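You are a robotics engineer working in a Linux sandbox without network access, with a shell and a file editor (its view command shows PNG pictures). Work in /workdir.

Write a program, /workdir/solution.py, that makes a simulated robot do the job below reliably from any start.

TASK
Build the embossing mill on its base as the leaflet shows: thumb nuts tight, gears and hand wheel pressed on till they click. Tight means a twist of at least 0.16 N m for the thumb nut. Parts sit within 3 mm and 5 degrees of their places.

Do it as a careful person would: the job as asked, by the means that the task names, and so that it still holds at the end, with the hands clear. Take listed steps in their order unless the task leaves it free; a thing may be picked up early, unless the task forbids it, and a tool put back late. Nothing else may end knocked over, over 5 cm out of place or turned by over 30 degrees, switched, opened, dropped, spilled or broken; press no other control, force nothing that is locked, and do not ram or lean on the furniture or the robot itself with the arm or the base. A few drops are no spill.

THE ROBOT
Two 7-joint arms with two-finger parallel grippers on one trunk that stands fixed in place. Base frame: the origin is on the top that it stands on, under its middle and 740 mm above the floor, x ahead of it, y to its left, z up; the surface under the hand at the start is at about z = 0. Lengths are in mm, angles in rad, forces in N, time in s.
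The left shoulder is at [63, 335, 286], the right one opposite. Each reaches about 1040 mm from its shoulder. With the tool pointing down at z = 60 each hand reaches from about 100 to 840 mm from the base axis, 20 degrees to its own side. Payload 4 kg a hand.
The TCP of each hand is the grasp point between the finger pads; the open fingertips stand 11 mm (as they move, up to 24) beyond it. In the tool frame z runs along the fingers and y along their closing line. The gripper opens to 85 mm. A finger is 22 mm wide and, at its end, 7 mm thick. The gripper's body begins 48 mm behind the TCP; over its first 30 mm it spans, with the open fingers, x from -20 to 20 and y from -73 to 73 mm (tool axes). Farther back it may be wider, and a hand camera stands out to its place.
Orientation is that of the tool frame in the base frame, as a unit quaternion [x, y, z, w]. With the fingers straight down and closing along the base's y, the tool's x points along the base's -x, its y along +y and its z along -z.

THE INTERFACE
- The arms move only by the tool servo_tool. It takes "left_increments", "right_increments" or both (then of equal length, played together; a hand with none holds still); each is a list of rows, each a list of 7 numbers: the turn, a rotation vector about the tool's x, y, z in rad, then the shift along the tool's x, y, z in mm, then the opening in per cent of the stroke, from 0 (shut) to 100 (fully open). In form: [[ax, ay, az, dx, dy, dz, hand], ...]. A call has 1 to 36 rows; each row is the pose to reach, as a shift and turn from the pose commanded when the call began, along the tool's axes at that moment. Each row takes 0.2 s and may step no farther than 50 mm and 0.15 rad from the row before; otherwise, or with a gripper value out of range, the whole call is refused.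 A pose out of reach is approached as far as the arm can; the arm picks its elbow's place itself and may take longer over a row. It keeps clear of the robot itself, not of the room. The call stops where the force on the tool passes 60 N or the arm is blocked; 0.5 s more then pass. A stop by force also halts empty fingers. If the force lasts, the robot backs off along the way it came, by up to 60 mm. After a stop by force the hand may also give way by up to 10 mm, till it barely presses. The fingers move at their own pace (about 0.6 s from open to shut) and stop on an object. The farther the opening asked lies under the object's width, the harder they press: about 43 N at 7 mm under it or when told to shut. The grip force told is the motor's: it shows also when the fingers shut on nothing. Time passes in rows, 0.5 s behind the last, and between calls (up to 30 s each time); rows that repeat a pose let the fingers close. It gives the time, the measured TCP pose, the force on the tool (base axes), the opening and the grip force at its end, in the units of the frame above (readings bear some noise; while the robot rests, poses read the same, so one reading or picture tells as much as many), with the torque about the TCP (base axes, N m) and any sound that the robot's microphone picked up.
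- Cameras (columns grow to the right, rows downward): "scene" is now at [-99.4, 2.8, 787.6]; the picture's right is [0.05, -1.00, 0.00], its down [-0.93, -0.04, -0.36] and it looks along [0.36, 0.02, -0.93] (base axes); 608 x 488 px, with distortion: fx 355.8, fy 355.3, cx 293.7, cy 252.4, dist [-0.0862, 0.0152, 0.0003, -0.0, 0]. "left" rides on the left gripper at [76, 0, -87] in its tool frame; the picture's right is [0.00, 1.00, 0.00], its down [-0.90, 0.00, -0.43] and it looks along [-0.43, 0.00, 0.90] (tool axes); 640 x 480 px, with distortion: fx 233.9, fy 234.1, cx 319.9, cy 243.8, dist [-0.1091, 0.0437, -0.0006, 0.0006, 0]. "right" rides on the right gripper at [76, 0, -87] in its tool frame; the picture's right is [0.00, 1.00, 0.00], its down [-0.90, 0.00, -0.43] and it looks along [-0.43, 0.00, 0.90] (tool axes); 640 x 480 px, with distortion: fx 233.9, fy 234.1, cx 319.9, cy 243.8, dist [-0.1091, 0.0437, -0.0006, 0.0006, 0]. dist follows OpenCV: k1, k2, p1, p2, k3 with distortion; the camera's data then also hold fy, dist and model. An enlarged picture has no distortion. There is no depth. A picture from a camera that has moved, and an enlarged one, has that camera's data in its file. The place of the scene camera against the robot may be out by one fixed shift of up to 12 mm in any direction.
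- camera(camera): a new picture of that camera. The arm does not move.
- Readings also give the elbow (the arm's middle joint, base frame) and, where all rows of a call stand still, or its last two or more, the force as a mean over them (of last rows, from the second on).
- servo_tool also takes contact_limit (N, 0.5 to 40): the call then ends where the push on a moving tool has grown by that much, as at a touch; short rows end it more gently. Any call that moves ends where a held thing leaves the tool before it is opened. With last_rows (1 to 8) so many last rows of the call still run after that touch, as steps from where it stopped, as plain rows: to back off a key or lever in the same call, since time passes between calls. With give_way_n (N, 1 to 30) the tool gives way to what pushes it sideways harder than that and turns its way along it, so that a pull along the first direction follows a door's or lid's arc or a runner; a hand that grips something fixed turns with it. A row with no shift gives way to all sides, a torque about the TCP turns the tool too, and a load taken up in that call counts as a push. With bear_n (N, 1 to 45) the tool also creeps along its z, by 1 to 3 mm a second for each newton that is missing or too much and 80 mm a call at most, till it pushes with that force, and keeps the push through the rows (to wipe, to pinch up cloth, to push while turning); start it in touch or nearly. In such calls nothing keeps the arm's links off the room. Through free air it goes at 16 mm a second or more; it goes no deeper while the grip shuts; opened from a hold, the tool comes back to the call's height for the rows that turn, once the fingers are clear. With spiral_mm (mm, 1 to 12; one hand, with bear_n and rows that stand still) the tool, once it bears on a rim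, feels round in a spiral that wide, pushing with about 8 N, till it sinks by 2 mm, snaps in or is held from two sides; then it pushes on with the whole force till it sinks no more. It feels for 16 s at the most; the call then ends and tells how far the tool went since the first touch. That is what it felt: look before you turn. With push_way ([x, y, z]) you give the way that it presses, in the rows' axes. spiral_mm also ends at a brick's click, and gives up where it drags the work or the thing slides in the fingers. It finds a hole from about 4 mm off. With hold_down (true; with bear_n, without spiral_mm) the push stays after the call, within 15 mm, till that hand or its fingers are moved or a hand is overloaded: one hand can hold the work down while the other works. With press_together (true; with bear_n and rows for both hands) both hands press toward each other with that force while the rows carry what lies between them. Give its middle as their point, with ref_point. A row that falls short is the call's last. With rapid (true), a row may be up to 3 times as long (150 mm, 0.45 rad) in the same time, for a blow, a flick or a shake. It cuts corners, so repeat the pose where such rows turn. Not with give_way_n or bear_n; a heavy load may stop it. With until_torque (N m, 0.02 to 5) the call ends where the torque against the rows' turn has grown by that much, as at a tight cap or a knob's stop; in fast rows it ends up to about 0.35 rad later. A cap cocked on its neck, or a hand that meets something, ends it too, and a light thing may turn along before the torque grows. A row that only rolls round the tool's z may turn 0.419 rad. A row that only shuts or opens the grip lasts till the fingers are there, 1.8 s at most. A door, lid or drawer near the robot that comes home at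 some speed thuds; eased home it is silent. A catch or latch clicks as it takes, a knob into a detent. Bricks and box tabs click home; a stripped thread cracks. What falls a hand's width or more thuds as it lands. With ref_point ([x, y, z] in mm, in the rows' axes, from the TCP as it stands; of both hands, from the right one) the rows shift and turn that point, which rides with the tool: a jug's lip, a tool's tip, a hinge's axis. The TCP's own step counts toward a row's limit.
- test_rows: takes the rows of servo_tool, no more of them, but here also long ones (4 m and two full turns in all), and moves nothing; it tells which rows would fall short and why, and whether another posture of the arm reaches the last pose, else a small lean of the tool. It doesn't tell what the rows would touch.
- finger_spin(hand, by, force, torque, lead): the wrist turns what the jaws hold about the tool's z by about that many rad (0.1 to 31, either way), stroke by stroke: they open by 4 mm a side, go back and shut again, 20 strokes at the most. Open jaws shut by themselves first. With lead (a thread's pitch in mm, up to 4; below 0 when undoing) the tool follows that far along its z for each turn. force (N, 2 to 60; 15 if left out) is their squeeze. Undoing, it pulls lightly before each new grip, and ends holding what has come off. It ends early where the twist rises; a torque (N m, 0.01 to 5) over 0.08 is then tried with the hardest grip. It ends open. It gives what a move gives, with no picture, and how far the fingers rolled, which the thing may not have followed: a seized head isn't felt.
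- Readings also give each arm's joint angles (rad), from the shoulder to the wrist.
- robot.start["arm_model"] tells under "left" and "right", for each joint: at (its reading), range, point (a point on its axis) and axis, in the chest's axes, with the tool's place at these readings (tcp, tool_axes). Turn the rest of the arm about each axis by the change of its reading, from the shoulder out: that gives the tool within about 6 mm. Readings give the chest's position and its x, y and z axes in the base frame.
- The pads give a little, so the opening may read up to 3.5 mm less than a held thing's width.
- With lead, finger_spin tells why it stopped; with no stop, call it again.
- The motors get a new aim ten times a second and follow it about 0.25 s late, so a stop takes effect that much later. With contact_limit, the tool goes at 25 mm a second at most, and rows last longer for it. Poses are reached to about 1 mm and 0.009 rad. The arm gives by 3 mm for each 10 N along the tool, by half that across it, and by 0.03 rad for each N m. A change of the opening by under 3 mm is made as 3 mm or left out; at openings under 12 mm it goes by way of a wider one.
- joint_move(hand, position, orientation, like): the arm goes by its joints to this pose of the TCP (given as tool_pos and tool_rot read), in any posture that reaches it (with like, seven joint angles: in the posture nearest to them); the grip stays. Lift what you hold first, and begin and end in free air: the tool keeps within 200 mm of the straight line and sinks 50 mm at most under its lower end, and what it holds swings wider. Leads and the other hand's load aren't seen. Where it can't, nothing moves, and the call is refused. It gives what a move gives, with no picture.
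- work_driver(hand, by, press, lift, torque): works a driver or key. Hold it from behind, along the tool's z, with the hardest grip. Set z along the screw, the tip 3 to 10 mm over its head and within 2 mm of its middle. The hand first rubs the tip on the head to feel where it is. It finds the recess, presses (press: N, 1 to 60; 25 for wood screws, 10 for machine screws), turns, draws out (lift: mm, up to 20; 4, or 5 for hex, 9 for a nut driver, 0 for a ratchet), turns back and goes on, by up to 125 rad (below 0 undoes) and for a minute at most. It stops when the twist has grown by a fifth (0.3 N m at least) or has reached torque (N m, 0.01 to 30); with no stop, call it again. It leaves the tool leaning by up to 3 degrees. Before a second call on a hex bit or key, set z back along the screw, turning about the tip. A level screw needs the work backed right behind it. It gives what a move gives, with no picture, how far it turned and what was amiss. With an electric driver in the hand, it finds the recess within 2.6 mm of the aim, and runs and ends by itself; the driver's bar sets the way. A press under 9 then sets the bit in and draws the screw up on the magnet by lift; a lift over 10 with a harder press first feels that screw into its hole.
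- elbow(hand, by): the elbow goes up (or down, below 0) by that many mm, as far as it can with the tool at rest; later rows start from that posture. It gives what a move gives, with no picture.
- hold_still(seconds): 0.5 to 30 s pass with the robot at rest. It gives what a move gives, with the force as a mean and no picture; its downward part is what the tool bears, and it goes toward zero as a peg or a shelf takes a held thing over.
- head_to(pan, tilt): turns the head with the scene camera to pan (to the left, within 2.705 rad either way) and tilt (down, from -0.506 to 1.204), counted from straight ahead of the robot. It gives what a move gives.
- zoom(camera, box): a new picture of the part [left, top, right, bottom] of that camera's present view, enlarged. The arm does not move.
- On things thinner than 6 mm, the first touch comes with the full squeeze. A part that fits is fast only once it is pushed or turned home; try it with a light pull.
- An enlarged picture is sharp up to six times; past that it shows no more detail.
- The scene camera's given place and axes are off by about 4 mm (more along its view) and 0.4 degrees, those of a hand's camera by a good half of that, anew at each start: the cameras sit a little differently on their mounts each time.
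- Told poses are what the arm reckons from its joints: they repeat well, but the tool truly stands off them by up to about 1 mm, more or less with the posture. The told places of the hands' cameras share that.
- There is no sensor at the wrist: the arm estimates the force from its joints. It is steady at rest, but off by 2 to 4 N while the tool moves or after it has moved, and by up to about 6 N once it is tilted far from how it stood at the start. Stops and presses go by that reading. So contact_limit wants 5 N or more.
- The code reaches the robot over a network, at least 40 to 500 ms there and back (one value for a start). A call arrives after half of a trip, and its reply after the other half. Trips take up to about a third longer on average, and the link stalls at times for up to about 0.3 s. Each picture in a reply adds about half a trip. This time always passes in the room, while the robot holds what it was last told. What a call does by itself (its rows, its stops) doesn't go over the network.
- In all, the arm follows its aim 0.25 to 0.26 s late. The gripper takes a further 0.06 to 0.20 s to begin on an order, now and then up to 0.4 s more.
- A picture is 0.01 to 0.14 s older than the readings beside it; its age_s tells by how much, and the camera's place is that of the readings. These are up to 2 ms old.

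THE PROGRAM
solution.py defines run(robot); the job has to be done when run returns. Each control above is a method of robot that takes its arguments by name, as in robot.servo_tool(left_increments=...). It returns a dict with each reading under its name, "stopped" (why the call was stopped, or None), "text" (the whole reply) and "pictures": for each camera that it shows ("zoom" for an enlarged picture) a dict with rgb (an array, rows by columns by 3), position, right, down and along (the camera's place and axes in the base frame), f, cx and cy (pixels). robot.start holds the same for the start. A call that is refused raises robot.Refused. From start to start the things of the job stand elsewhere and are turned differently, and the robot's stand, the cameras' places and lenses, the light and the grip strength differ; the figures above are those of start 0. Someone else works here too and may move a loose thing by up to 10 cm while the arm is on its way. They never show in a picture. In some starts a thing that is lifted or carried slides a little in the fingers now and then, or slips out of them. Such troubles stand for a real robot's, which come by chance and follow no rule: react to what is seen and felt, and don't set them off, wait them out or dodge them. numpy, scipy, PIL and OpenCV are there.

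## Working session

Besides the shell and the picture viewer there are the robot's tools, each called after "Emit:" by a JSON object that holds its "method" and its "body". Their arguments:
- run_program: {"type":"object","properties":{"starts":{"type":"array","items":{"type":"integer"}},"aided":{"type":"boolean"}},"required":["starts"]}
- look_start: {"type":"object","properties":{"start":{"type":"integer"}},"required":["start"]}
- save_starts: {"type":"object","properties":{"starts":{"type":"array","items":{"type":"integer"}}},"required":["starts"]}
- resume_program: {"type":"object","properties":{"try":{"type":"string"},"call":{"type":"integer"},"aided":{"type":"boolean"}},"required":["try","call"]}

Start 0 reads:
time_s: 0.0
left_tool_pos: [367.9, 76.6, 363.4]
left_tool_rot: [0.0, 1.0, 0.0, 0.0]
left_wrist_force: [0.0, 0.0, 0.0]
left_moment: [0.0, 0.0, 0.0]
left_finger_gap: 85.2
left_finger_force: 0.0
left_joint angles: [0.513, 0.216, -0.223, 1.438, 0.047, 1.494, 2.409]
left_elbow: [140.1, 291.2, 697.0]
right_tool_pos: [360.0, -286.5, 396.3]
right_tool_rot: [0.0, 1.0, 0.0, 0.0]
right_wrist_force: [0.0, 0.0, 0.0]
right_moment: [0.0, 0.0, 0.0]
right_finger_gap: 85.2
right_finger_force: 0.1
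right_joint angles: [1.974, -0.518, 1.148, 1.627, 0.475, 1.726, 2.34]
right_elbow: [148.0, -512.9, 654.1]
chest position: [0.2, 0.1, 285.8]
chest axes: [[1.0, 0.0, 0.0], [0.0, 1.0, 0.0], [0.0, 0.0, 1.0]]
head pan, tilt: [0.045, 1.201]
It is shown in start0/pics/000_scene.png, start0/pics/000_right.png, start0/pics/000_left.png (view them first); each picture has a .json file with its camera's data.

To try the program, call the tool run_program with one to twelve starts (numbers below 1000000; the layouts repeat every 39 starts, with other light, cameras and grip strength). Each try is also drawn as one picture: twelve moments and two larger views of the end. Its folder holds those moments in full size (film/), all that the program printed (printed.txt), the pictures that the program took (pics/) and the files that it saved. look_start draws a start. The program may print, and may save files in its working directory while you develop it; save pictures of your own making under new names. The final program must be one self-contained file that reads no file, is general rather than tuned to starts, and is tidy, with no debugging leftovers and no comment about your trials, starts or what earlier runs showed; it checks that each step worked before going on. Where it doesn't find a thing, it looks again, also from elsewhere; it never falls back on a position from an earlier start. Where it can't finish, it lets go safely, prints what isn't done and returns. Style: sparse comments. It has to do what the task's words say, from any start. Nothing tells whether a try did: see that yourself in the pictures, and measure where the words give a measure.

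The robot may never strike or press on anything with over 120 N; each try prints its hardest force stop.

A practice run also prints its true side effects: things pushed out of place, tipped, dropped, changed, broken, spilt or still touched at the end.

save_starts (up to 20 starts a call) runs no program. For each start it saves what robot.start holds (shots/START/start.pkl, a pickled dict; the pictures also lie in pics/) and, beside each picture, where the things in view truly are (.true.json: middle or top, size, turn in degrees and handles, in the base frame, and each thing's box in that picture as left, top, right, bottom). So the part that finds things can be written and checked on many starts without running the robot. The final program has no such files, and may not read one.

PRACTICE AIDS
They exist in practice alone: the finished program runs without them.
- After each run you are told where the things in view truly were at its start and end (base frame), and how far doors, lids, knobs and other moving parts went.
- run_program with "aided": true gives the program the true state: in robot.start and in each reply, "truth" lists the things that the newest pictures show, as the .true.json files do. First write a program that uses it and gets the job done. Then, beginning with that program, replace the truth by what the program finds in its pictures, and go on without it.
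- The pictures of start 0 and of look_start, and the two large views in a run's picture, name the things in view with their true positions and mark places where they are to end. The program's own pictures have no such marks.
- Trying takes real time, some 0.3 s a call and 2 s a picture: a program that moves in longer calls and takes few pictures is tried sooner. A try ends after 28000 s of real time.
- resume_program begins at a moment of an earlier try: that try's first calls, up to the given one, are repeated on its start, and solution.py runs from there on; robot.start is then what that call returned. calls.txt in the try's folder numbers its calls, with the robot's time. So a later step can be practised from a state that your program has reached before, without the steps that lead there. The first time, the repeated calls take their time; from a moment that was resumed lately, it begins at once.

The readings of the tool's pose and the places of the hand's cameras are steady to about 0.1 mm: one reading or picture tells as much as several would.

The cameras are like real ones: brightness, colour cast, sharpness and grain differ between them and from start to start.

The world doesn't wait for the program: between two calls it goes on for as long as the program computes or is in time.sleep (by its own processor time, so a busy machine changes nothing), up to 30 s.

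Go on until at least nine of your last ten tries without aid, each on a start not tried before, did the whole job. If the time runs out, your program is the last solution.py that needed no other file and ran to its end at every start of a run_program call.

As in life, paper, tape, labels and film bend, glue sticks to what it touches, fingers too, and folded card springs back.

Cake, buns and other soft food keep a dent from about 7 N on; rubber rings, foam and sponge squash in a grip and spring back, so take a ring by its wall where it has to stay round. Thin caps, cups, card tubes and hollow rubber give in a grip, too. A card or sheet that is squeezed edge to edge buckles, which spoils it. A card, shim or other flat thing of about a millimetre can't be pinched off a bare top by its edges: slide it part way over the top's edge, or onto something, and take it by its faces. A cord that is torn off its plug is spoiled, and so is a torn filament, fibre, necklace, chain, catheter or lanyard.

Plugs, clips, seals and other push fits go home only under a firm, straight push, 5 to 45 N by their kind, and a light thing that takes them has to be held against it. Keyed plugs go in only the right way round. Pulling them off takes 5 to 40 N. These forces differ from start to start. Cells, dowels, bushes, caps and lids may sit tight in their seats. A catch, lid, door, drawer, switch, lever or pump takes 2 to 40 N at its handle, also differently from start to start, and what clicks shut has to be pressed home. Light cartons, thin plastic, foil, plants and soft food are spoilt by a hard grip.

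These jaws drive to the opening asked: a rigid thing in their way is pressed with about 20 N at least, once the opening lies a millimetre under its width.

```bash
cd /workdir; ls -laR . | head -50; cat start0/pics/*.json; nproc; python3 -c "import cv2, scipy, numpy; print(cv2.__version__, scipy.__version__, numpy.__version__)"
```

```text
.:
total 16
drwxr-xr-x  4 agent agent 4096 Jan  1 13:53 .
drwxr-xr-x 22 root  root  4096 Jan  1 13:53 ..
drwxr-xr-x  2 agent agent 4096 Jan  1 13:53 pics
drwxr-xr-x  3 agent agent 4096 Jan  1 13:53 start0

./pics:
total 8
drwxr-xr-x 2 agent agent 4096 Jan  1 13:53 .
drwxr-xr-x 4 agent agent 4096 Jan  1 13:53 ..

./start0:
total 12
drwxr-xr-x 3 agent agent 4096 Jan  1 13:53 .
drwxr-xr-x 4 agent agent 4096 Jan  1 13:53 ..
drwxr-xr-x 2 agent agent 4096 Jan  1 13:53 pics

./start0/pics:
total 1300
drwxr-xr-x 2 agent agent   4096 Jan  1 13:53 .
drwxr-xr-x 3 agent agent   4096 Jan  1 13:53 ..
-rw-r--r-- 1 agent agent    268 Jan  1  1970 000_left.json
-rw-r--r-- 1 agent agent 448685 Jan  1  1970 000_left.png
-rw-r--r-- 1 agent agent    274 Jan  1  1970 000_right.json
-rw-r--r-- 1 agent agent 454899 Jan  1  1970 000_right.png
-rw-r--r-- 1 agent agent    266 Jan  1  1970 000_scene.json
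-rw-r--r-- 1 agent agent 399768 Jan  1  1970 000_scene.png
{"position": [291.9, 77.1, 451.7], "right": [0.0015, 1.0, 0.0], "down": [0.9035, -0.0013, 0.4285], "along": [0.4285, -0.0006, -0.9035], "f": 233.9, "cx": 319.9, "cy": 243.8, "fy": 234.1, "dist": [-0.1091, 0.0437, -0.0006, 0.0006, 0], "model": "radial", "age_s": 0.046}{"position": [284.8, -285.9, 482.8], "right": [0.0008, 1.0, -0.0014], "down": [0.9032, -0.0001, 0.4293], "along": [0.4293, -0.0016, -0.9032], "f": 233.9, "cx": 319.9, "cy": 243.8, "fy": 234.1, "dist": [-0.1091, 0.0437, -0.0006, 0.0006, 0], "model": "radial", "age_s": 0.017}{"position": [-99.4, 2.8, 787.6], "right": [0.0454, -0.999, 0.0], "down": [-0.9311, -0.0423, -0.3624], "along": [0.362, 0.0165, -0.932], "f": 355.8, "cx": 293.7, "cy": 252.4, "fy": 355.3, "dist": [-0.0862, 0.0152, 0.0003, -0.0, 0], "model": "radial", "age_s": 0.031}2
4.12.0 1.16.1 2.3.5
```

View /workdir/start0/pics/000_scene.png

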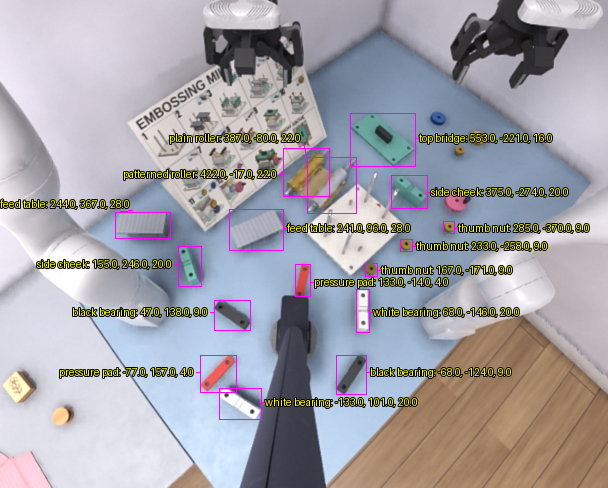

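View /workdir/start0/pics/000_right.png

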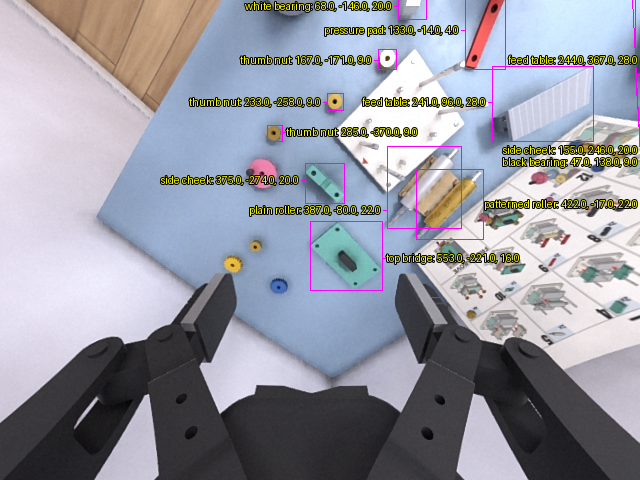

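View /workdir/start0/pics/000_left.png

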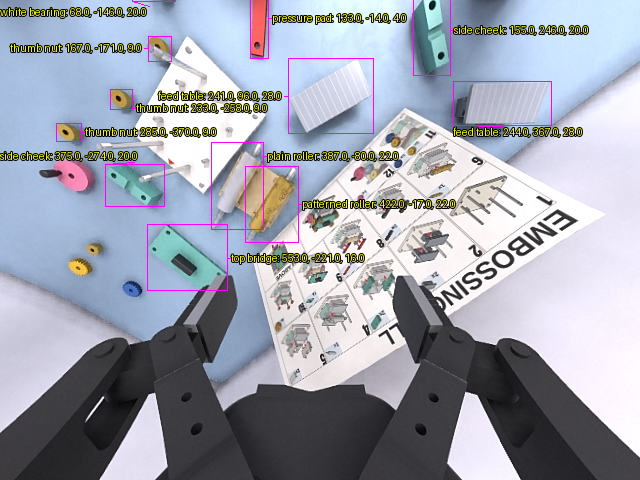

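Emit:
{"method": "save_starts", "body": {"starts": [0,1,2,3,4,5,6,7,8,9,10,11,12,13,14,15,16,17,18,19]}}

```text
shots/0: start.pkl, pics/000_scene.true.json, pics/000_right.true.json, pics/000_left.true.json
shots/1: start.pkl, pics/000_scene.true.json, pics/000_right.true.json, pics/000_left.true.json
shots/2: start.pkl, pics/000_scene.true.json, pics/000_right.true.json, pics/000_left.true.json
shots/3: start.pkl, pics/000_scene.true.json, pics/000_right.true.json, pics/000_left.true.json
shots/4: start.pkl, pics/000_scene.true.json, pics/000_right.true.json, pics/000_left.true.json
shots/5: start.pkl, pics/000_scene.true.json, pics/000_right.true.json, pics/000_left.true.json
shots/6: start.pkl, pics/000_scene.true.json, pics/000_right.true.json, pics/000_left.true.json
shots/7: start.pkl, pics/000_scene.true.json, pics/000_right.true.json, pics/000_left.true.json
shots/8: start.pkl, pics/000_scene.true.json, pics/000_right.true.json, pics/000_left.true.json
shots/9: start.pkl, pics/000_scene.true.json, pics/000_right.true.json, pics/000_left.true.json
shots/10: start.pkl, pics/000_scene.true.json, pics/000_right.true.json, pics/000_left.true.json
shots/11: start.pkl, pics/000_scene.true.json, pics/000_right.true.json, pics/000_left.true.json
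shots/12: start.pkl, pics/000_scene.true.json, pics/000_right.true.json, pics/000_left.true.json
shots/13: start.pkl, pics/000_scene.true.json, pics/000_right.true.json, pics/000_left.true.json
shots/14: start.pkl, pics/000_scene.true.json, pics/000_right.true.json, pics/000_left.true.json
shots/15: start.pkl, pics/000_scene.true.json, pics/000_right.true.json, pics/000_left.true.json
shots/16: start.pkl, pics/000_scene.true.json, pics/000_right.true.json, pics/000_left.true.json
shots/17: start.pkl, pics/000_scene.true.json, pics/000_right.true.json, pics/000_left.true.json
shots/18: start.pkl, pics/000_scene.true.json, pics/000_right.true.json, pics/000_left.true.json
shots/19: start.pkl, pics/000_scene.true.json, pics/000_right.true.json, pics/000_left.true.json
```

Emit:
{"method": "look_start", "body": {"start": 1}}

```text
time_s: 0.0
left_tool_pos: [354.1, 292.9, 405.6]
left_tool_rot: [0.0, 1.0, 0.0, 0.0]
left_wrist_force: [0.0, 0.0, 0.0]
left_moment: [0.0, 0.0, 0.0]
left_finger_gap: 85.0
left_finger_force: 0.0
left_joint angles: [2.077, -0.649, 1.035, 1.609, 0.572, 1.852, 2.171]
left_elbow: [189.1, 544.1, 623.8]
right_tool_pos: [371.8, -55.5, 346.3]
right_tool_rot: [0.0, 1.0, 0.0, 0.0]
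right_wrist_force: [0.0, 0.0, 0.0]
right_moment: [0.0, 0.0, 0.0]
right_finger_gap: 85.0
right_finger_force: 0.1
right_joint angles: [0.578, 0.257, -0.188, 1.438, 0.047, 1.45, 2.375]
right_elbow: [152.0, -277.1, 693.1]
chest position: [-0.0, 0.3, 285.9]
chest axes: [[1.0, 0.0, 0.0], [0.0, 1.0, 0.0], [0.0, 0.0, 1.0]]
head pan, tilt: [0.283, 1.093]
pictures: runs/002_start1/pics/000_scene.png, runs/002_start1/pics/000_right.png, runs/002_start1/pics/000_left.png
```

```bash
cd /workdir; cat shots/0/pics/000_scene.true.json; echo; ls shots/0/pics; python3 -c "
import pickle
d=pickle.load(open('shots/0/start.pkl','rb'))
for k,v in d.items():
    if k=='pictures':
        for c,p in v.items(): print(c,{a:(b if a!='rgb' else b.shape) for a,b in p.items()})
    else: print(k,v)
"
```

```text
{"time_s": 0.0, "things": [{"name": "side cheek", "centre": [375.0, -274.0, 20.0], "size": [20.0, 84.0, 40.0], "yaw": -43.0, "tilt": 0, "foot_top_z": [0.0, 40.0], "box": [391, 175, 427, 208]}, {"name": "side cheek", "centre": [155.0, 246.0, 20.0], "size": [20.0, 84.0, 40.0], "yaw": 115.0, "tilt": 0, "foot_top_z": [0.0, 40.0], "box": [178, 246, 201, 286]}, {"name": "white bearing", "centre": [68.0, -146.0, 20.0], "size": [20.0, 84.0, 40.0], "yaw": 89.0, "tilt": 0, "foot_top_z": [0.0, 40.0], "box": [356, 289, 369, 332]}, {"name": "white bearing", "centre": [-133.0, 101.0, 20.0], "size": [20.0, 84.0, 40.0], "yaw": 152.0, "tilt": 0, "foot_top_z": [0.0, 40.0], "box": [219, 388, 261, 419]}, {"name": "black bearing", "centre": [47.0, 138.0, 9.0], "size": [20.0, 84.0, 18.0], "yaw": -31.0, "tilt": 0, "foot_top_z": [0.0, 18.0], "box": [214, 300, 250, 330]}, {"name": "black bearing", "centre": [-68.0, -124.0, 9.0], "size": [20.0, 84.0, 18.0], "yaw": -124.0, "tilt": 0, "foot_top_z": [0.0, 18.0], "box":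 [336, 355, 366, 394]}, {"name": "pressure pad", "centre": [133.0, -14.0, 4.0], "size": [20.0, 84.0, 8.0], "yaw": 80.0, "tilt": 0, "foot_top_z": [0.0, 8.0], "box": [295, 264, 310, 296]}, {"name": "pressure pad", "centre": [-77.0, 157.0, 4.0], "size": [20.0, 84.0, 8.0], "yaw": 51.0, "tilt": 0, "foot_top_z": [0.0, 8.0], "box": [200, 355, 236, 392]}, {"name": "feed table", "centre": [244.0, 367.0, 28.0], "size": [114.0, 54.0, 55.0], "yaw": 92.0, "tilt": 0, "foot_top_z": [0.0, 55.0], "box": [115, 212, 170, 238]}, {"name": "feed table", "centre": [241.0, 96.0, 28.0], "size": [114.0, 54.0, 55.0], "yaw": 118.0, "tilt": 0, "foot_top_z": [0.0, 55.0], "box": [229, 209, 283, 250]}, {"name": "plain roller", "centre": [387.0, -80.0, 22.0], "size": [31.0, 31.0, 195.0], "yaw": -121.0, "tilt": 90, "foot_top_z": [6.0, 37.0], "box": [307, 157, 356, 213]}, {"name": "patterned roller", "centre": [422.0, -17.0, 22.0], "size": [31.0, 31.0, 177.0], "yaw": -122.0, "tilt": 90, "foot_top_z": [6.0, 37.0], "box": [283, 148, 329, 196]}, {"name": "top bridge", "centre": [553.0, -221.0, 16.0], "size": [164.0, 84.0, 32.0], "yaw": 42.0, "tilt": 0, "foot_top_z": [0.0, 32.0], "box": [350, 113, 415, 166]}, {"name": "thumb nut", "centre": [285.0, -370.0, 9.0], "size": [26.0, 26.0, 18.0], "yaw": 45.0, "tilt": 0, "foot_top_z": [0.0, 18.0], "box": [443, 221, 454, 233]}, {"name": "thumb nut", "centre": [167.0, -171.0, 9.0], "size": [26.0, 26.0, 18.0], "yaw": 89.0, "tilt": 0, "foot_top_z": [0.0, 18.0], "box": [365, 263, 377, 276]}, {"name": "thumb nut", "centre": [233.0, -258.0, 9.0], "size": [26.0, 26.0, 18.0], "yaw": -68.0, "tilt": 0, "foot_top_z": [0.0, 18.0], "box": [400, 239, 412, 251]}]}
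000_left.json
000_left.png
000_left.true.json
000_right.json
000_right.png
000_right.true.json
000_scene.json
000_scene.png
000_scene.true.json
stopped None
text time_s: 0.0
left_tool_pos: [367.9, 76.6, 363.4]
left_tool_rot: [0.0, 1.0, 0.0, 0.0]
left_wrist_force: [0.0, 0.0, 0.0]
left_moment: [0.0, 0.0, 0.0]
left_finger_gap: 85.2
left_finger_force: 0.0
left_joint angles: [0.513, 0.216, -0.223, 1.438, 0.047, 1.494, 2.409]
left_elbow: [140.1, 291.2, 697.0]
right_tool_pos: [360.0, -286.5, 396.3]
right_tool_rot: [0.0, 1.0, 0.0, 0.0]
right_wrist_force: [0.0, 0.0, 0.0]
right_moment: [0.0, 0.0, 0.0]
right_finger_gap: 85.2
right_finger_force: 0.1
right_joint angles: [1.974, -0.518, 1.148, 1.627, 0.475, 1.726, 2.34]
right_elbow: [148.0, -512.9, 654.1]
chest position: [0.2, 0.1, 285.8]
chest axes: [[1.0, 0.0, 0.0], [0.0, 1.0, 0.0], [0.0, 0.0, 1.0]]
head pan, tilt: [0.045, 1.201]
time_s 0.0
left_tool_pos [367.9, 76.6, 363.4]
left_tool_rot [0.0, 1.0, 0.0, 0.0]
left_wrist_force [0.0, 0.0, 0.0]
left_moment [0.0, 0.0, 0.0]
left_finger_gap 85.2
left_finger_force 0.0
left_joint angles [0.513, 0.216, -0.223, 1.438, 0.047, 1.494, 2.409]
left_elbow [140.1, 291.2, 697.0]
right_tool_pos [360.0, -286.5, 396.3]
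right_tool_rot [0.0, 1.0, 0.0, 0.0]
right_wrist_force [0.0, 0.0, 0.0]
right_moment [0.0, 0.0, 0.0]
right_finger_gap 85.2
right_finger_force 0.1
right_joint angles [1.974, -0.518, 1.148, 1.627, 0.475, 1.726, 2.34]
right_elbow [148.0, -512.9, 654.1]
chest position [0.2, 0.1, 285.8]
chest axes [[1.0, 0.0, 0.0], [0.0, 1.0, 0.0], [0.0, 0.0, 1.0]]
head pan, tilt [0.045, 1.201]
scene {'position': array([-99.4,   2.8, 787.6]), 'right': array([ 0.0454, -0.999 ,  0.    ]), 'down': array([-0.9311, -0.0423, -0.3624]), 'along': array([ 0.362 ,  0.0165, -0.932 ]), 'f': 355.8, 'cx': 293.7, 'cy': 252.4, 'fy': 355.3, 'dist': array([-0.0862,  0.0152,  0.0003, -0.    ,  0.    ]), 'model': 'radial', 'age_s': 0.031, 'rgb': (488, 608, 3)}
right {'position': array([ 284.8, -285.9,  482.8]), 'right': array([ 8.0e-04,  1.0e+00, -1.4e-03]), 'down': array([ 9.032e-01, -1.000e-04,  4.293e-01]), 'along': array([ 0.4293, -0.0016, -0.9032]), 'f': 233.9, 'cx': 319.9, 'cy': 243.8, 'fy': 234.1, 'dist': array([-0.1091,  0.0437, -0.0006,  0.0006,  0.    ]), 'model': 'radial', 'age_s': 0.017, 'rgb': (480, 640, 3)}
left {'position': array([291.9,  77.1, 451.7]), 'right': array([0.0015, 1.    , 0.    ]), 'down': array([ 0.9035, -0.0013,  0.4285]), 'along': array([ 4.285e-01, -6.000e-04, -9.035e-01]), 'f': 233.9, 'cx': 319.9, 'cy': 243.8, 'fy': 234.1, 'dist': array([-0.1091,  0.0437, -0.0006,  0.0006,  0.    ]), 'model': 'radial', 'age_s': 0.046, 'rgb': (480, 640, 3)}
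arm_model {'left': {'at': [0.51243, 0.2159, -0.22288, 1.43815, 0.04747, 1.49383, 2.40786], 'range': [[-3.05433, 3.05433], [-2.19911, 2.19911], [-3.05433, 3.05433], [0.03491, 2.53073], [-3.05433, 3.05433], [-2.04204, 2.04204], [-3.05433, 3.05433]], 'point': [[60.0, 330.0, -128.3], [62.6, 334.7, 0.0], [105.0, 318.1, 205.5], [140.1, 291.3, 411.3], [290.1, 147.4, 395.4], [368.4, 76.5, 387.2], [368.1, 76.4, 219.7]], 'axis': [[0.0, 0.0, -1.0], [0.4903, 0.8715, 0.0], [0.1867, -0.105, 0.9768], [0.6664, 0.7441, -0.0474], [0.7402, -0.6679, -0.0778], [0.6699, 0.7424, 0.0], [-0.0007, 0.0006, -1.0]], 'slides': [False, False, False, False, False, False, False], 'tcp': [368.0, 76.5, 77.7], 'tool_axes': [[-1.0, 0.0004, 0.0007], [0.0004, 1.0, 0.0006], [-0.0007, 0.0006, -1.0]]}, 'right': {'at': [1.97467, -0.51819, 1.1486, 1.62612, 0.47543, 1.72631, 2.33996], 'range': [[-3.05433, 3.05433], [-2.19911, 2.19911], [-3.05433, 3.05433], [0.03491, 2.53073], [-3.05433, 3.05433], [-2.04204, 2.04204], [-3.05433, 3.05433]], 'point': [[60.0, -330.0, -128.3], [64.9, -327.9, 0.0], [111.8, -421.2, 182.8], [148.3, -513.4, 368.4], [287.1, -361.8, 403.6], [359.8, -286.5, 419.9], [359.7, -286.5, 252.5]], 'axis': [[0.0, 0.0, 1.0], [-0.9196, -0.3929, 0.0], [-0.1946, 0.4555, -0.8687], [-0.6882, 0.5676, 0.4518], [-0.6871, -0.7099, -0.1547], [-0.7185, 0.6955, -0.0005], [-0.0003, 0.0004, 1.0]], 'slides': [False, False, False, False, False, False, False], 'tcp': [359.8, -286.5, 110.4], 'tool_axes': [[-1.0, 0.0, -0.0003], [0.0, 1.0, -0.0004], [0.0003, -0.0004, -1.0]]}}
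```

View /workdir/runs/002_start1/pics/000_scene.png

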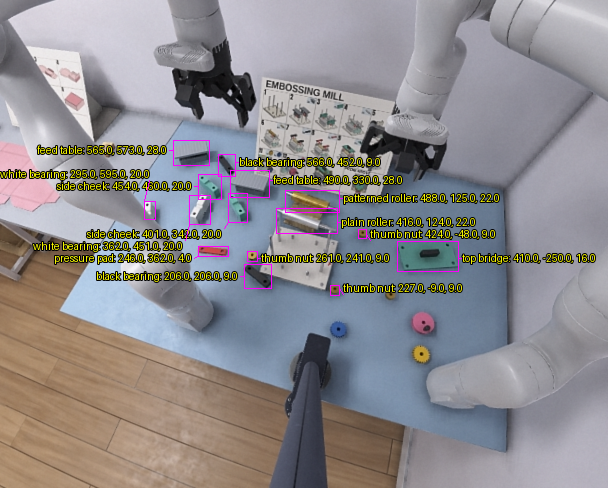

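Emit:
{"method": "save_starts", "body": {"starts": [20,21,22,23,24,25,26,27,28,29,30,31,32,33,34,35,36,37,38]}}

```text
shots/20: start.pkl, pics/000_scene.true.json, pics/000_right.true.json, pics/000_left.true.json
shots/21: start.pkl, pics/000_scene.true.json, pics/000_right.true.json, pics/000_left.true.json
shots/22: start.pkl, pics/000_scene.true.json, pics/000_right.true.json, pics/000_left.true.json
shots/23: start.pkl, pics/000_scene.true.json, pics/000_right.true.json, pics/000_left.true.json
shots/24: start.pkl, pics/000_scene.true.json, pics/000_right.true.json, pics/000_left.true.json
shots/25: start.pkl, pics/000_scene.true.json, pics/000_right.true.json, pics/000_left.true.json
shots/26: start.pkl, pics/000_scene.true.json, pics/000_right.true.json, pics/000_left.true.json
shots/27: start.pkl, pics/000_scene.true.json, pics/000_right.true.json, pics/000_left.true.json
shots/28: start.pkl, pics/000_scene.true.json, pics/000_right.true.json, pics/000_left.true.json
shots/29: start.pkl, pics/000_scene.true.json, pics/000_right.true.json, pics/000_left.true.json
shots/30: start.pkl, pics/000_scene.true.json, pics/000_right.true.json, pics/000_left.true.json
shots/31: start.pkl, pics/000_scene.true.json, pics/000_right.true.json, pics/000_left.true.json
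shots/32: start.pkl, pics/000_scene.true.json, pics/000_right.true.json, pics/000_left.true.json
shots/33: start.pkl, pics/000_scene.true.json, pics/000_right.true.json, pics/000_left.true.json
shots/34: start.pkl, pics/000_scene.true.json, pics/000_right.true.json, pics/000_left.true.json
shots/35: start.pkl, pics/000_scene.true.json, pics/000_right.true.json, pics/000_left.true.json
shots/36: start.pkl, pics/000_scene.true.json, pics/000_right.true.json, pics/000_left.true.json
shots/37: start.pkl, pics/000_scene.true.json, pics/000_right.true.json, pics/000_left.true.json
shots/38: start.pkl, pics/000_scene.true.json, pics/000_right.true.json, pics/000_left.true.json
```

```bash
cd /workdir; mkdir -p dev view; cat > dev/mont.py <<'E'
import cv2, numpy as np, pickle, sys
def mont(ims, cols):
    h=max(i.shape[0] for i in ims); w=max(i.shape[1] for i in ims)
    rows=(len(ims)+cols-1)//cols
    o=np.zeros((h*rows,w*cols,3),np.uint8)
    for k,i in enumerate(ims):
        o[k//cols*h:k//cols*h+i.shape[0],k%cols*w:k%cols*w+i.shape[1]]=i
    return o
if __name__=='__main__':
    for g in range(0,18,9):
        ims=[]
        for s in range(g,g+9):
            d=pickle.load(open(f'shots/{s}/start.pkl','rb'))
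            im=d['pictures']['scene']['rgb'][:,:,::-1].copy()
            cv2.putText(im,str(s),(5,25),0,0.9,(0,0,255),2)
            ims.append(im)
        cv2.imwrite(f'view/m{g}.jpg',mont(ims,3))
E
python3 dev/mont.py
```

```text
(no output)
```

View /workdir/view/m0.jpg

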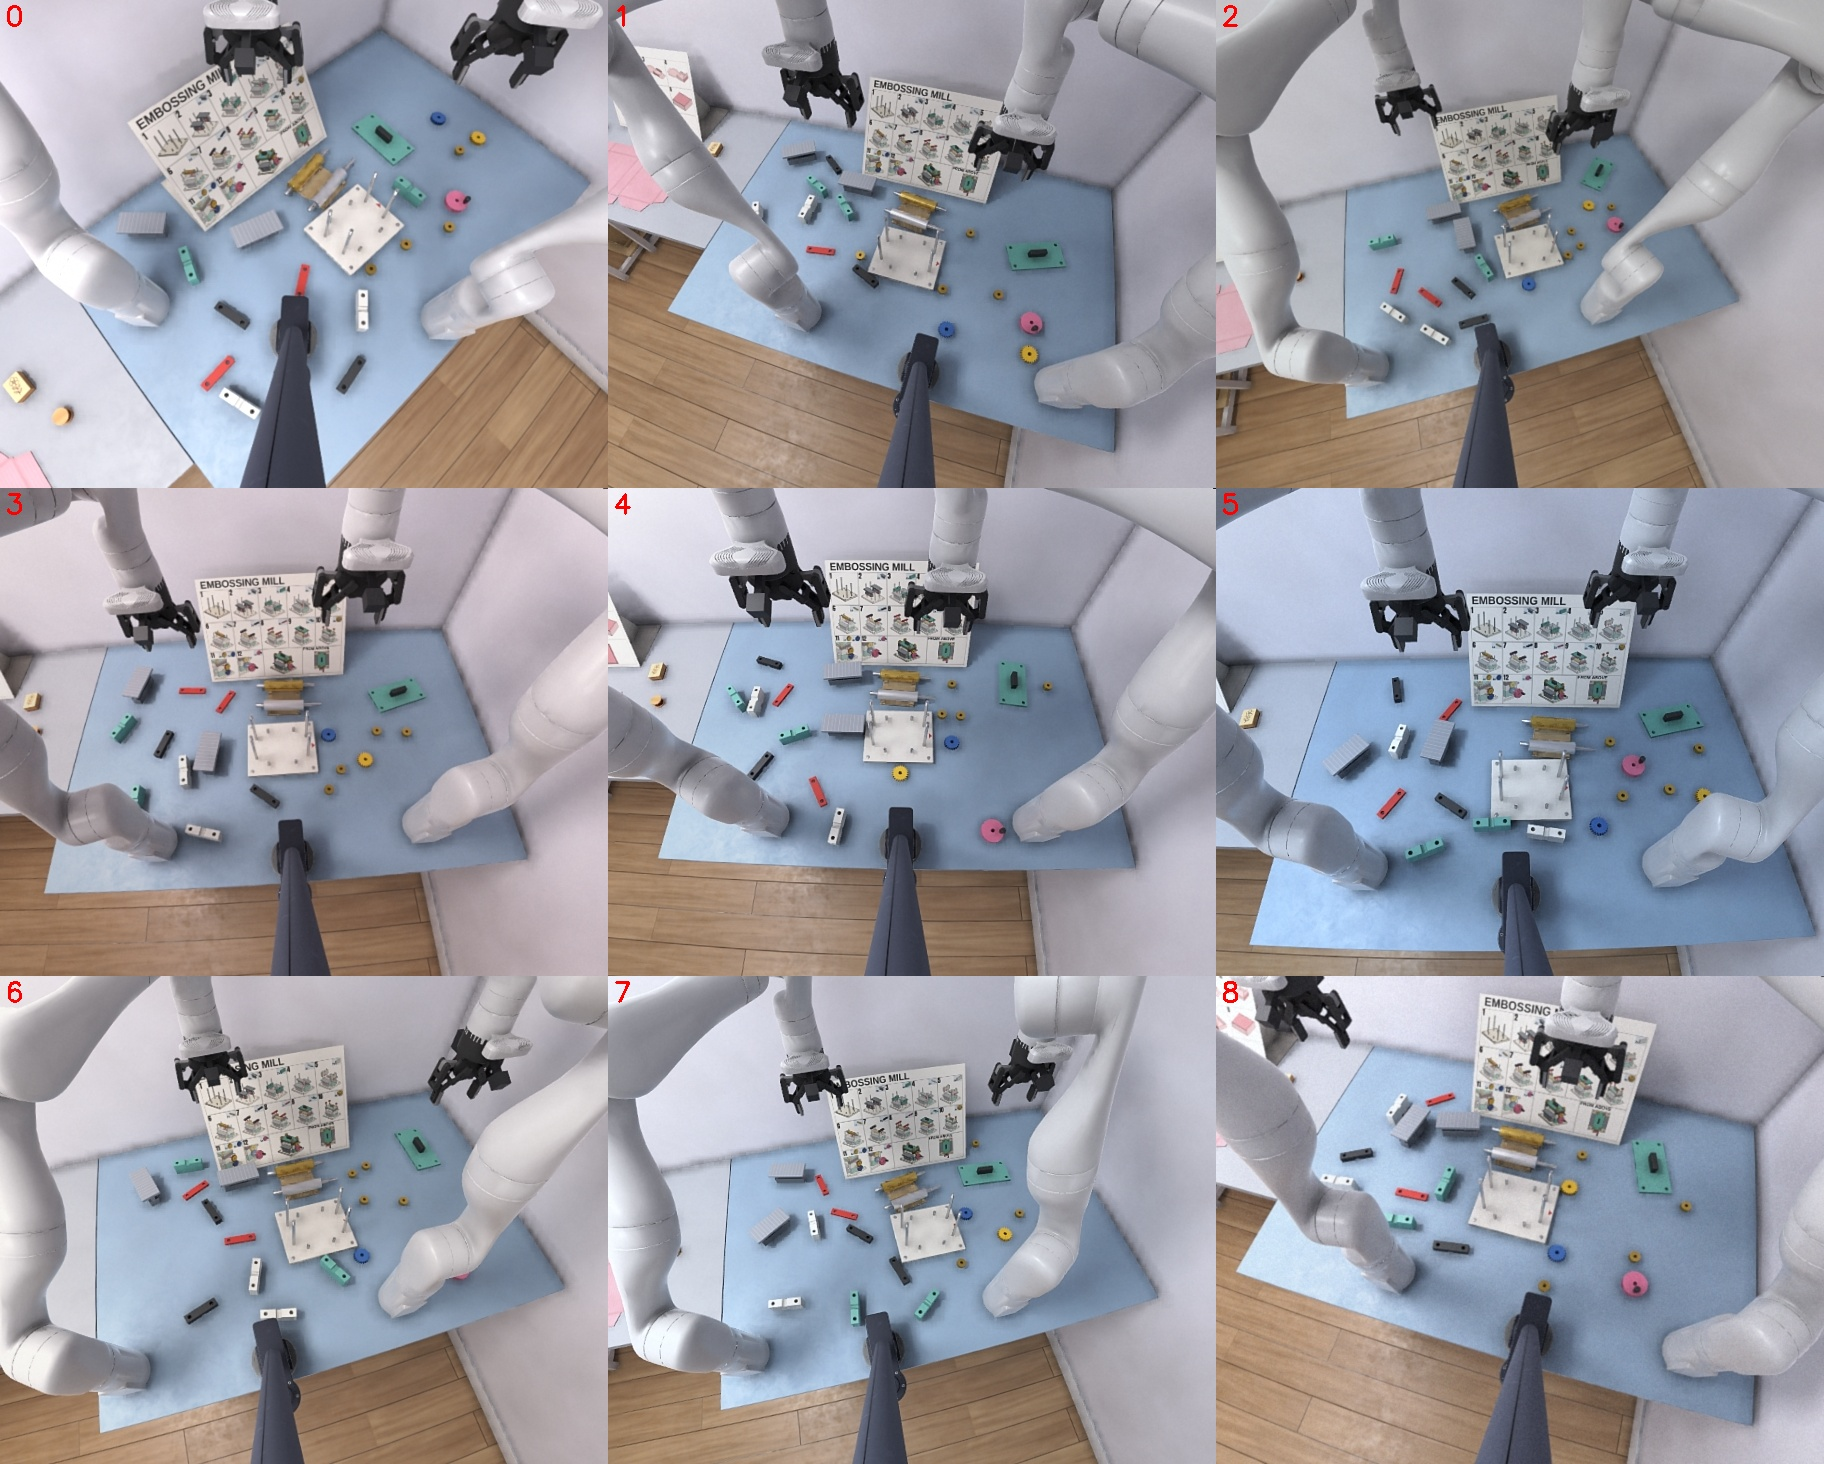

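```bash
cd /workdir; cat > solution.py <<'E'
import cv2, numpy as np
def sv(n,p): cv2.imwrite(n+'.png',p['rgb'][:,:,::-1])
def run(robot):
    r=robot.zoom(camera='scene',box=[245,100,425,225]); sv('z_all',r['pictures']['zoom']); print(r['text'], r['pictures']['zoom']['rgb'].shape)
    print({k:v for k,v in r['pictures']['zoom'].items() if k!='rgb'})
    for i,(x,y) in enumerate([(250,115),(330,115),(250,155),(330,155)]):
        r=robot.zoom(camera='scene',box=[x,y,x+90,y+68]); sv('z%d'%i,r['pictures']['zoom'])
    r=robot.zoom(camera='scene',box=[260,220,390,340]); sv('zb',r['pictures']['zoom'])
    print(robot.start.get('truth'))
    print(r.get('truth'))
E
```

```text
(no output)
```

Emit:
{"method": "run_program", "body": {"starts": [5], "aided": true}}

```text
start 5: the program ran to its end; ended at 1 s after 6 calls; force stops 0; side effects: none; picture: runs/004_start5/film.png
truly, at the start (base frame, mm): side cheek middle [156.0, 52.0, 20.0], turned 3.0 degrees; side cheek middle [98.0, 198.0, 20.0], turned 22.0 degrees; white bearing middle [133.0, -70.0, 20.0], turned -9.0 degrees; white bearing middle [380.0, 298.0, 20.0], turned 78.0 degrees; black bearing middle [564.0, 339.0, 9.0], turned -76.0 degrees; black bearing middle [206.0, 151.0, 9.0], turned -34.0 degrees; pressure pad middle [214.0, 298.0, 4.0], turned -125.0 degrees; pressure pad middle [491.0, 175.0, 4.0], turned 58.0 degrees; feed table middle [326.0, 419.0, 28.0], turned 139.0 degrees; feed table middle [366.0, 190.0, 28.0], turned -14.0 degrees; plain roller middle [359.0, -114.0, 22.0], turned 179.0 degrees; patterned roller middle [431.0, -113.0, 22.0], turned 177.0 degrees; top bridge middle [453.0, -445.0, 16.0], turned 102.0 degrees; thumb nut middle [376.0, -255.0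, 9.0], turned 78.0 degrees; thumb nut middle [223.0, -262.0, 9.0], turned 90.0 degrees; thumb nut middle [353.0, -493.0, 9.0], turned 140.0 degrees
truly, at the end (base frame, mm): side cheek middle [156.0, 52.0, 20.0], turned 3.0 degrees; side cheek middle [98.0, 198.0, 20.0], turned 22.0 degrees; white bearing middle [133.0, -70.0, 20.0], turned -9.0 degrees; white bearing middle [380.0, 298.0, 20.0], turned 78.0 degrees; black bearing middle [564.0, 339.0, 9.0], turned -76.0 degrees; black bearing middle [206.0, 151.0, 9.0], turned -34.0 degrees; pressure pad middle [214.0, 298.0, 4.0], turned -125.0 degrees; pressure pad middle [491.0, 175.0, 4.0], turned 58.0 degrees; feed table middle [326.0, 419.0, 28.0], turned 139.0 degrees; feed table middle [366.0, 190.0, 28.0], turned -14.0 degrees; plain roller middle [359.0, -114.0, 22.0], turned 179.0 degrees; patterned roller middle [431.0, -113.0, 22.0], turned 177.0 degrees; top bridge middle [453.0, -445.0, 16.0], turned 102.0 degrees; thumb nut middle [376.0, -255.0, 9.0], turned 78.0 degrees; thumb nut middle [223.0, -262.0, 9.0], turned 90.0 degrees; thumb nut middle [353.0, -493.0, 9.0], turned 140.0 degrees
 'tilt': 0, 'foot_top_z': [0.0, 18.0]}, {'name': 'thumb nut', 'centre': [223.0, -262.0, 9.0], 'size': [26.0, 26.0, 18.0], 'yaw': 90.0, 'tilt': 0, 'foot_top_z': [0.0, 18.0]}, {'name': 'thumb nut', 'centre': [353.0, -493.0, 9.0], 'size': [26.0, 26.0, 18.0], 'yaw': 140.0, 'tilt': 0, 'foot_top_z': [0.0, 18.0]}]
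[{'name': 'side cheek', 'centre': [156.0, 52.0, 20.0], 'size': [20.0, 84.0, 40.0], 'yaw': 3.0, 'tilt': 0, 'foot_top_z': [0.0, 40.0]}, {'name': 'side cheek', 'centre': [98.0, 198.0, 20.0], 'size': [20.0, 84.0, 40.0], 'yaw': 22.0, 'tilt': 0, 'foot_top_z': [0.0, 40.0]}, {'name': 'white bearing', 'centre': [133.0, -70.0, 20.0], 'size': [20.0, 84.0, 40.0], 'yaw': -9.0, 'tilt': 0, 'foot_top_z': [0.0, 40.0]}, {'name': 'white bearing', 'centre': [380.0, 298.0, 20.0], 'size': [20.0, 84.0, 40.0], 'yaw': 78.0, 'tilt': 0, 'foot_top_z': [0.0, 40.0]}, {'name': 'black bearing', 'centre': [564.0, 339.0, 9.0], 'size': [20.0, 84.0, 18.0], 'yaw': -76.0, 'tilt': 0, 'foot_top_z': [0.0, 18.0]}, {'name': 'black bearing', 'centre': [206.0, 151.0, 9.0], 'size': [20.0, 84.0, 18.0], 'yaw': -34.0, 'tilt': 0, 'foot_top_z': [0.0, 18.0]}, {'name': 'pressure pad', 'centre': [214.0, 298.0, 4.0], 'size': [20.0, 84.0, 8.0], 'yaw': -125.0, 'tilt': 0, 'foot_top_z': [0.0, 8.0]}, {'name': 'pressure pad', 'centre': [491.0, 175.0, 4.0], 'size': [20.0, 84.0, 8.0], 'yaw': 58.0, 'tilt': 0, 'foot_top_z': [0.0, 8.0]}, {'name': 'feed table', 'centre': [326.0, 419.0, 28.0], 'size': [114.0, 54.0, 55.0], 'yaw': 139.0, 'tilt': 0, 'foot_top_z': [0.0, 55.0]}, {'name': 'feed table', 'centre': [366.0, 190.0, 28.0], 'size': [114.0, 54.0, 55.0], 'yaw': -14.0, 'tilt': 0, 'foot_top_z': [0.0, 55.0]}, {'name': 'plain roller', 'centre': [359.0, -114.0, 22.0], 'size': [31.0, 31.0, 195.0], 'yaw': 179.0, 'tilt': 90, 'foot_top_z': [6.0, 37.0]}, {'name': 'patterned roller', 'centre': [431.0, -113.0, 22.0], 'size': [31.0, 31.0, 177.0], 'yaw': 177.0, 'tilt': 90, 'foot_top_z': [6.0, 37.0]}, {'name': 'top bridge', 'centre': [453.0, -445.0, 16.0], 'size': [164.0, 84.0, 32.0], 'yaw': 102.0, 'tilt': 0, 'foot_top_z': [0.0, 32.0]}, {'name': 'thumb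 nut', 'centre': [376.0, -255.0, 9.0], 'size': [26.0, 26.0, 18.0], 'yaw': 78.0, 'tilt': 0, 'foot_top_z': [0.0, 18.0]}, {'name': 'thumb nut', 'centre': [223.0, -262.0, 9.0], 'size': [26.0, 26.0, 18.0], 'yaw': 90.0, 'tilt': 0, 'foot_top_z': [0.0, 18.0]}, {'name': 'thumb nut', 'centre': [353.0, -493.0, 9.0], 'size': [26.0, 26.0, 18.0], 'yaw': 140.0, 'tilt': 0, 'foot_top_z': [0.0, 18.0]}]
```

```bash
cd /workdir; ls -R runs/004_start5 | head -60; head -c 1500 runs/004_start5/printed.txt; cat runs/004_start5/calls.txt
```

```text
runs/004_start5:
calls.txt
film
film.png
pics
printed.txt
solution.py
z0.png
z1.png
z2.png
z3.png
z_all.png
zb.png

runs/004_start5/film:
00_0s.png
01_0s.png
02_0s.png
03_0s.png
04_0s.png
05_0s.png
06_1s.png
07_1s.png
08_1s.png
09_1s.png
10_1s.png
11_1s.png

runs/004_start5/pics:
000_left.json
000_left.png
000_right.json
000_right.png
000_scene.json
000_scene.png
001_zoom.json
001_zoom.png
002_zoom.json
002_zoom.png
003_zoom.json
003_zoom.png
004_zoom.json
004_zoom.png
005_zoom.json
005_zoom.png
006_zoom.json
006_zoom.png
3.29 times; it has an f, cx and cy of its own (486, 608, 3)
{'position': array([-8.540e+01, -1.000e-01,  7.992e+02]), 'right': array([-0.0013, -1.    ,  0.    ]), 'down': array([-0.8571,  0.0011, -0.5152]), 'along': array([ 5.152e-01, -7.000e-04, -8.571e-01]), 'f': 1149.4, 'cx': 163.1, 'cy': 547.1, 'age_s': 0.037}
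[{'name': 'side cheek', 'centre': [156.0, 52.0, 20.0], 'size': [20.0, 84.0, 40.0], 'yaw': 3.0, 'tilt': 0, 'foot_top_z': [0.0, 40.0]}, {'name': 'side cheek', 'centre': [98.0, 198.0, 20.0], 'size': [20.0, 84.0, 40.0], 'yaw': 22.0, 'tilt': 0, 'foot_top_z': [0.0, 40.0]}, {'name': 'white bearing', 'centre': [133.0, -70.0, 20.0], 'size': [20.0, 84.0, 40.0], 'yaw': -9.0, 'tilt': 0, 'foot_top_z': [0.0, 40.0]}, {'name': 'white bearing', 'centre': [380.0, 298.0, 20.0], 'size': [20.0, 84.0, 40.0], 'yaw': 78.0, 'tilt': 0, 'foot_top_z': [0.0, 40.0]}, {'name': 'black bearing', 'centre': [564.0, 339.0, 9.0], 'size': [20.0, 84.0, 18.0], 'yaw': -76.0, 'tilt': 0, 'foot_top_z': [0.0, 18.0]}, {'name': 'black bearing', 'centre': [206.0, 151.0, 9.0], 'size': [20.0, 84.0, 18.0], 'yaw': -34.0, 'tilt': 0, 'foot_top_z': [0.0, 18.0]}, {'name': 'pressure pad', 'centre': [214.0, 298.0, 4.0], 'size': [20.0, 84.0, 8.0], 'yaw': -125.0, 'tilt': 0, 'foot_top_z': [0.0, 8.0]}, {'name': 'pressure pad', 'centre': [491.0, 175.0, 4.0], 'size': [20.0, 84.0, 8.0], 'yaw': 58.0, 'tilt': 0, 'foot_top_z': [0.0, 8.0]}, {'name': 'feed table', 'centre': [326.0, 419.0, 28.0], 'size': [114.0, 54.0, 55.0], 'yaw': 1391 0.1 s zoom
2 0.3 s zoom
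3 0.6 s zoom
4 0.8 s zoom
5 1.1 s zoom
6 1.3 s zoom
```

View /workdir/runs/004_start5/film.png

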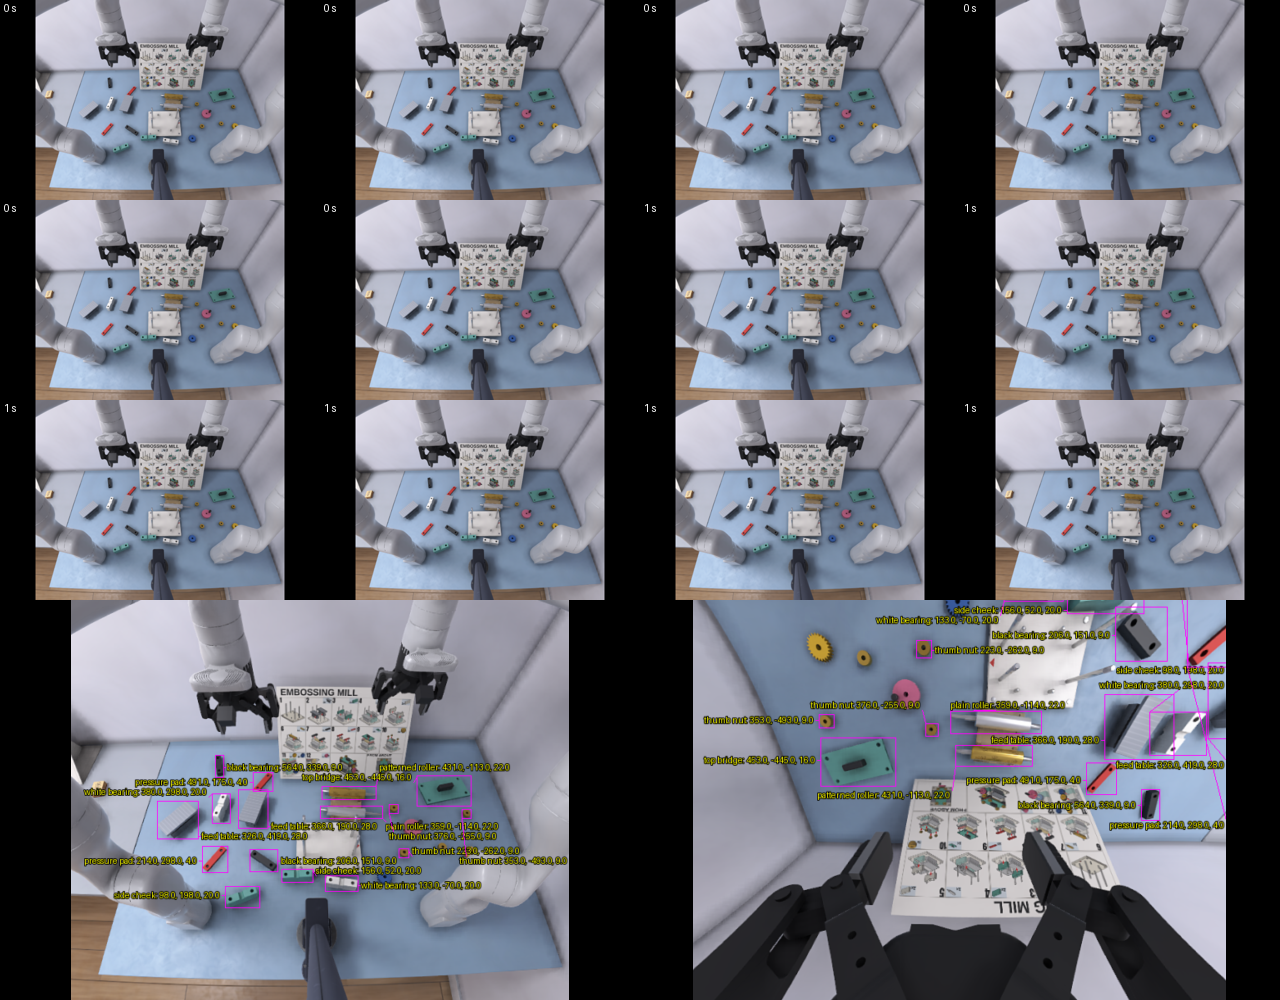

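```bash
cd /workdir; python3 -c "
import sys; sys.path.insert(0,'dev')
from mont import *
d='runs/004_start5/'
cv2.imwrite('view/a.png',mont([cv2.resize(cv2.imread(d+f'z{i}.png'),None,fx=1.5,fy=1.5,interpolation=cv2.INTER_CUBIC) for i in range(4)],2))
"
```

```text
(no output)
```

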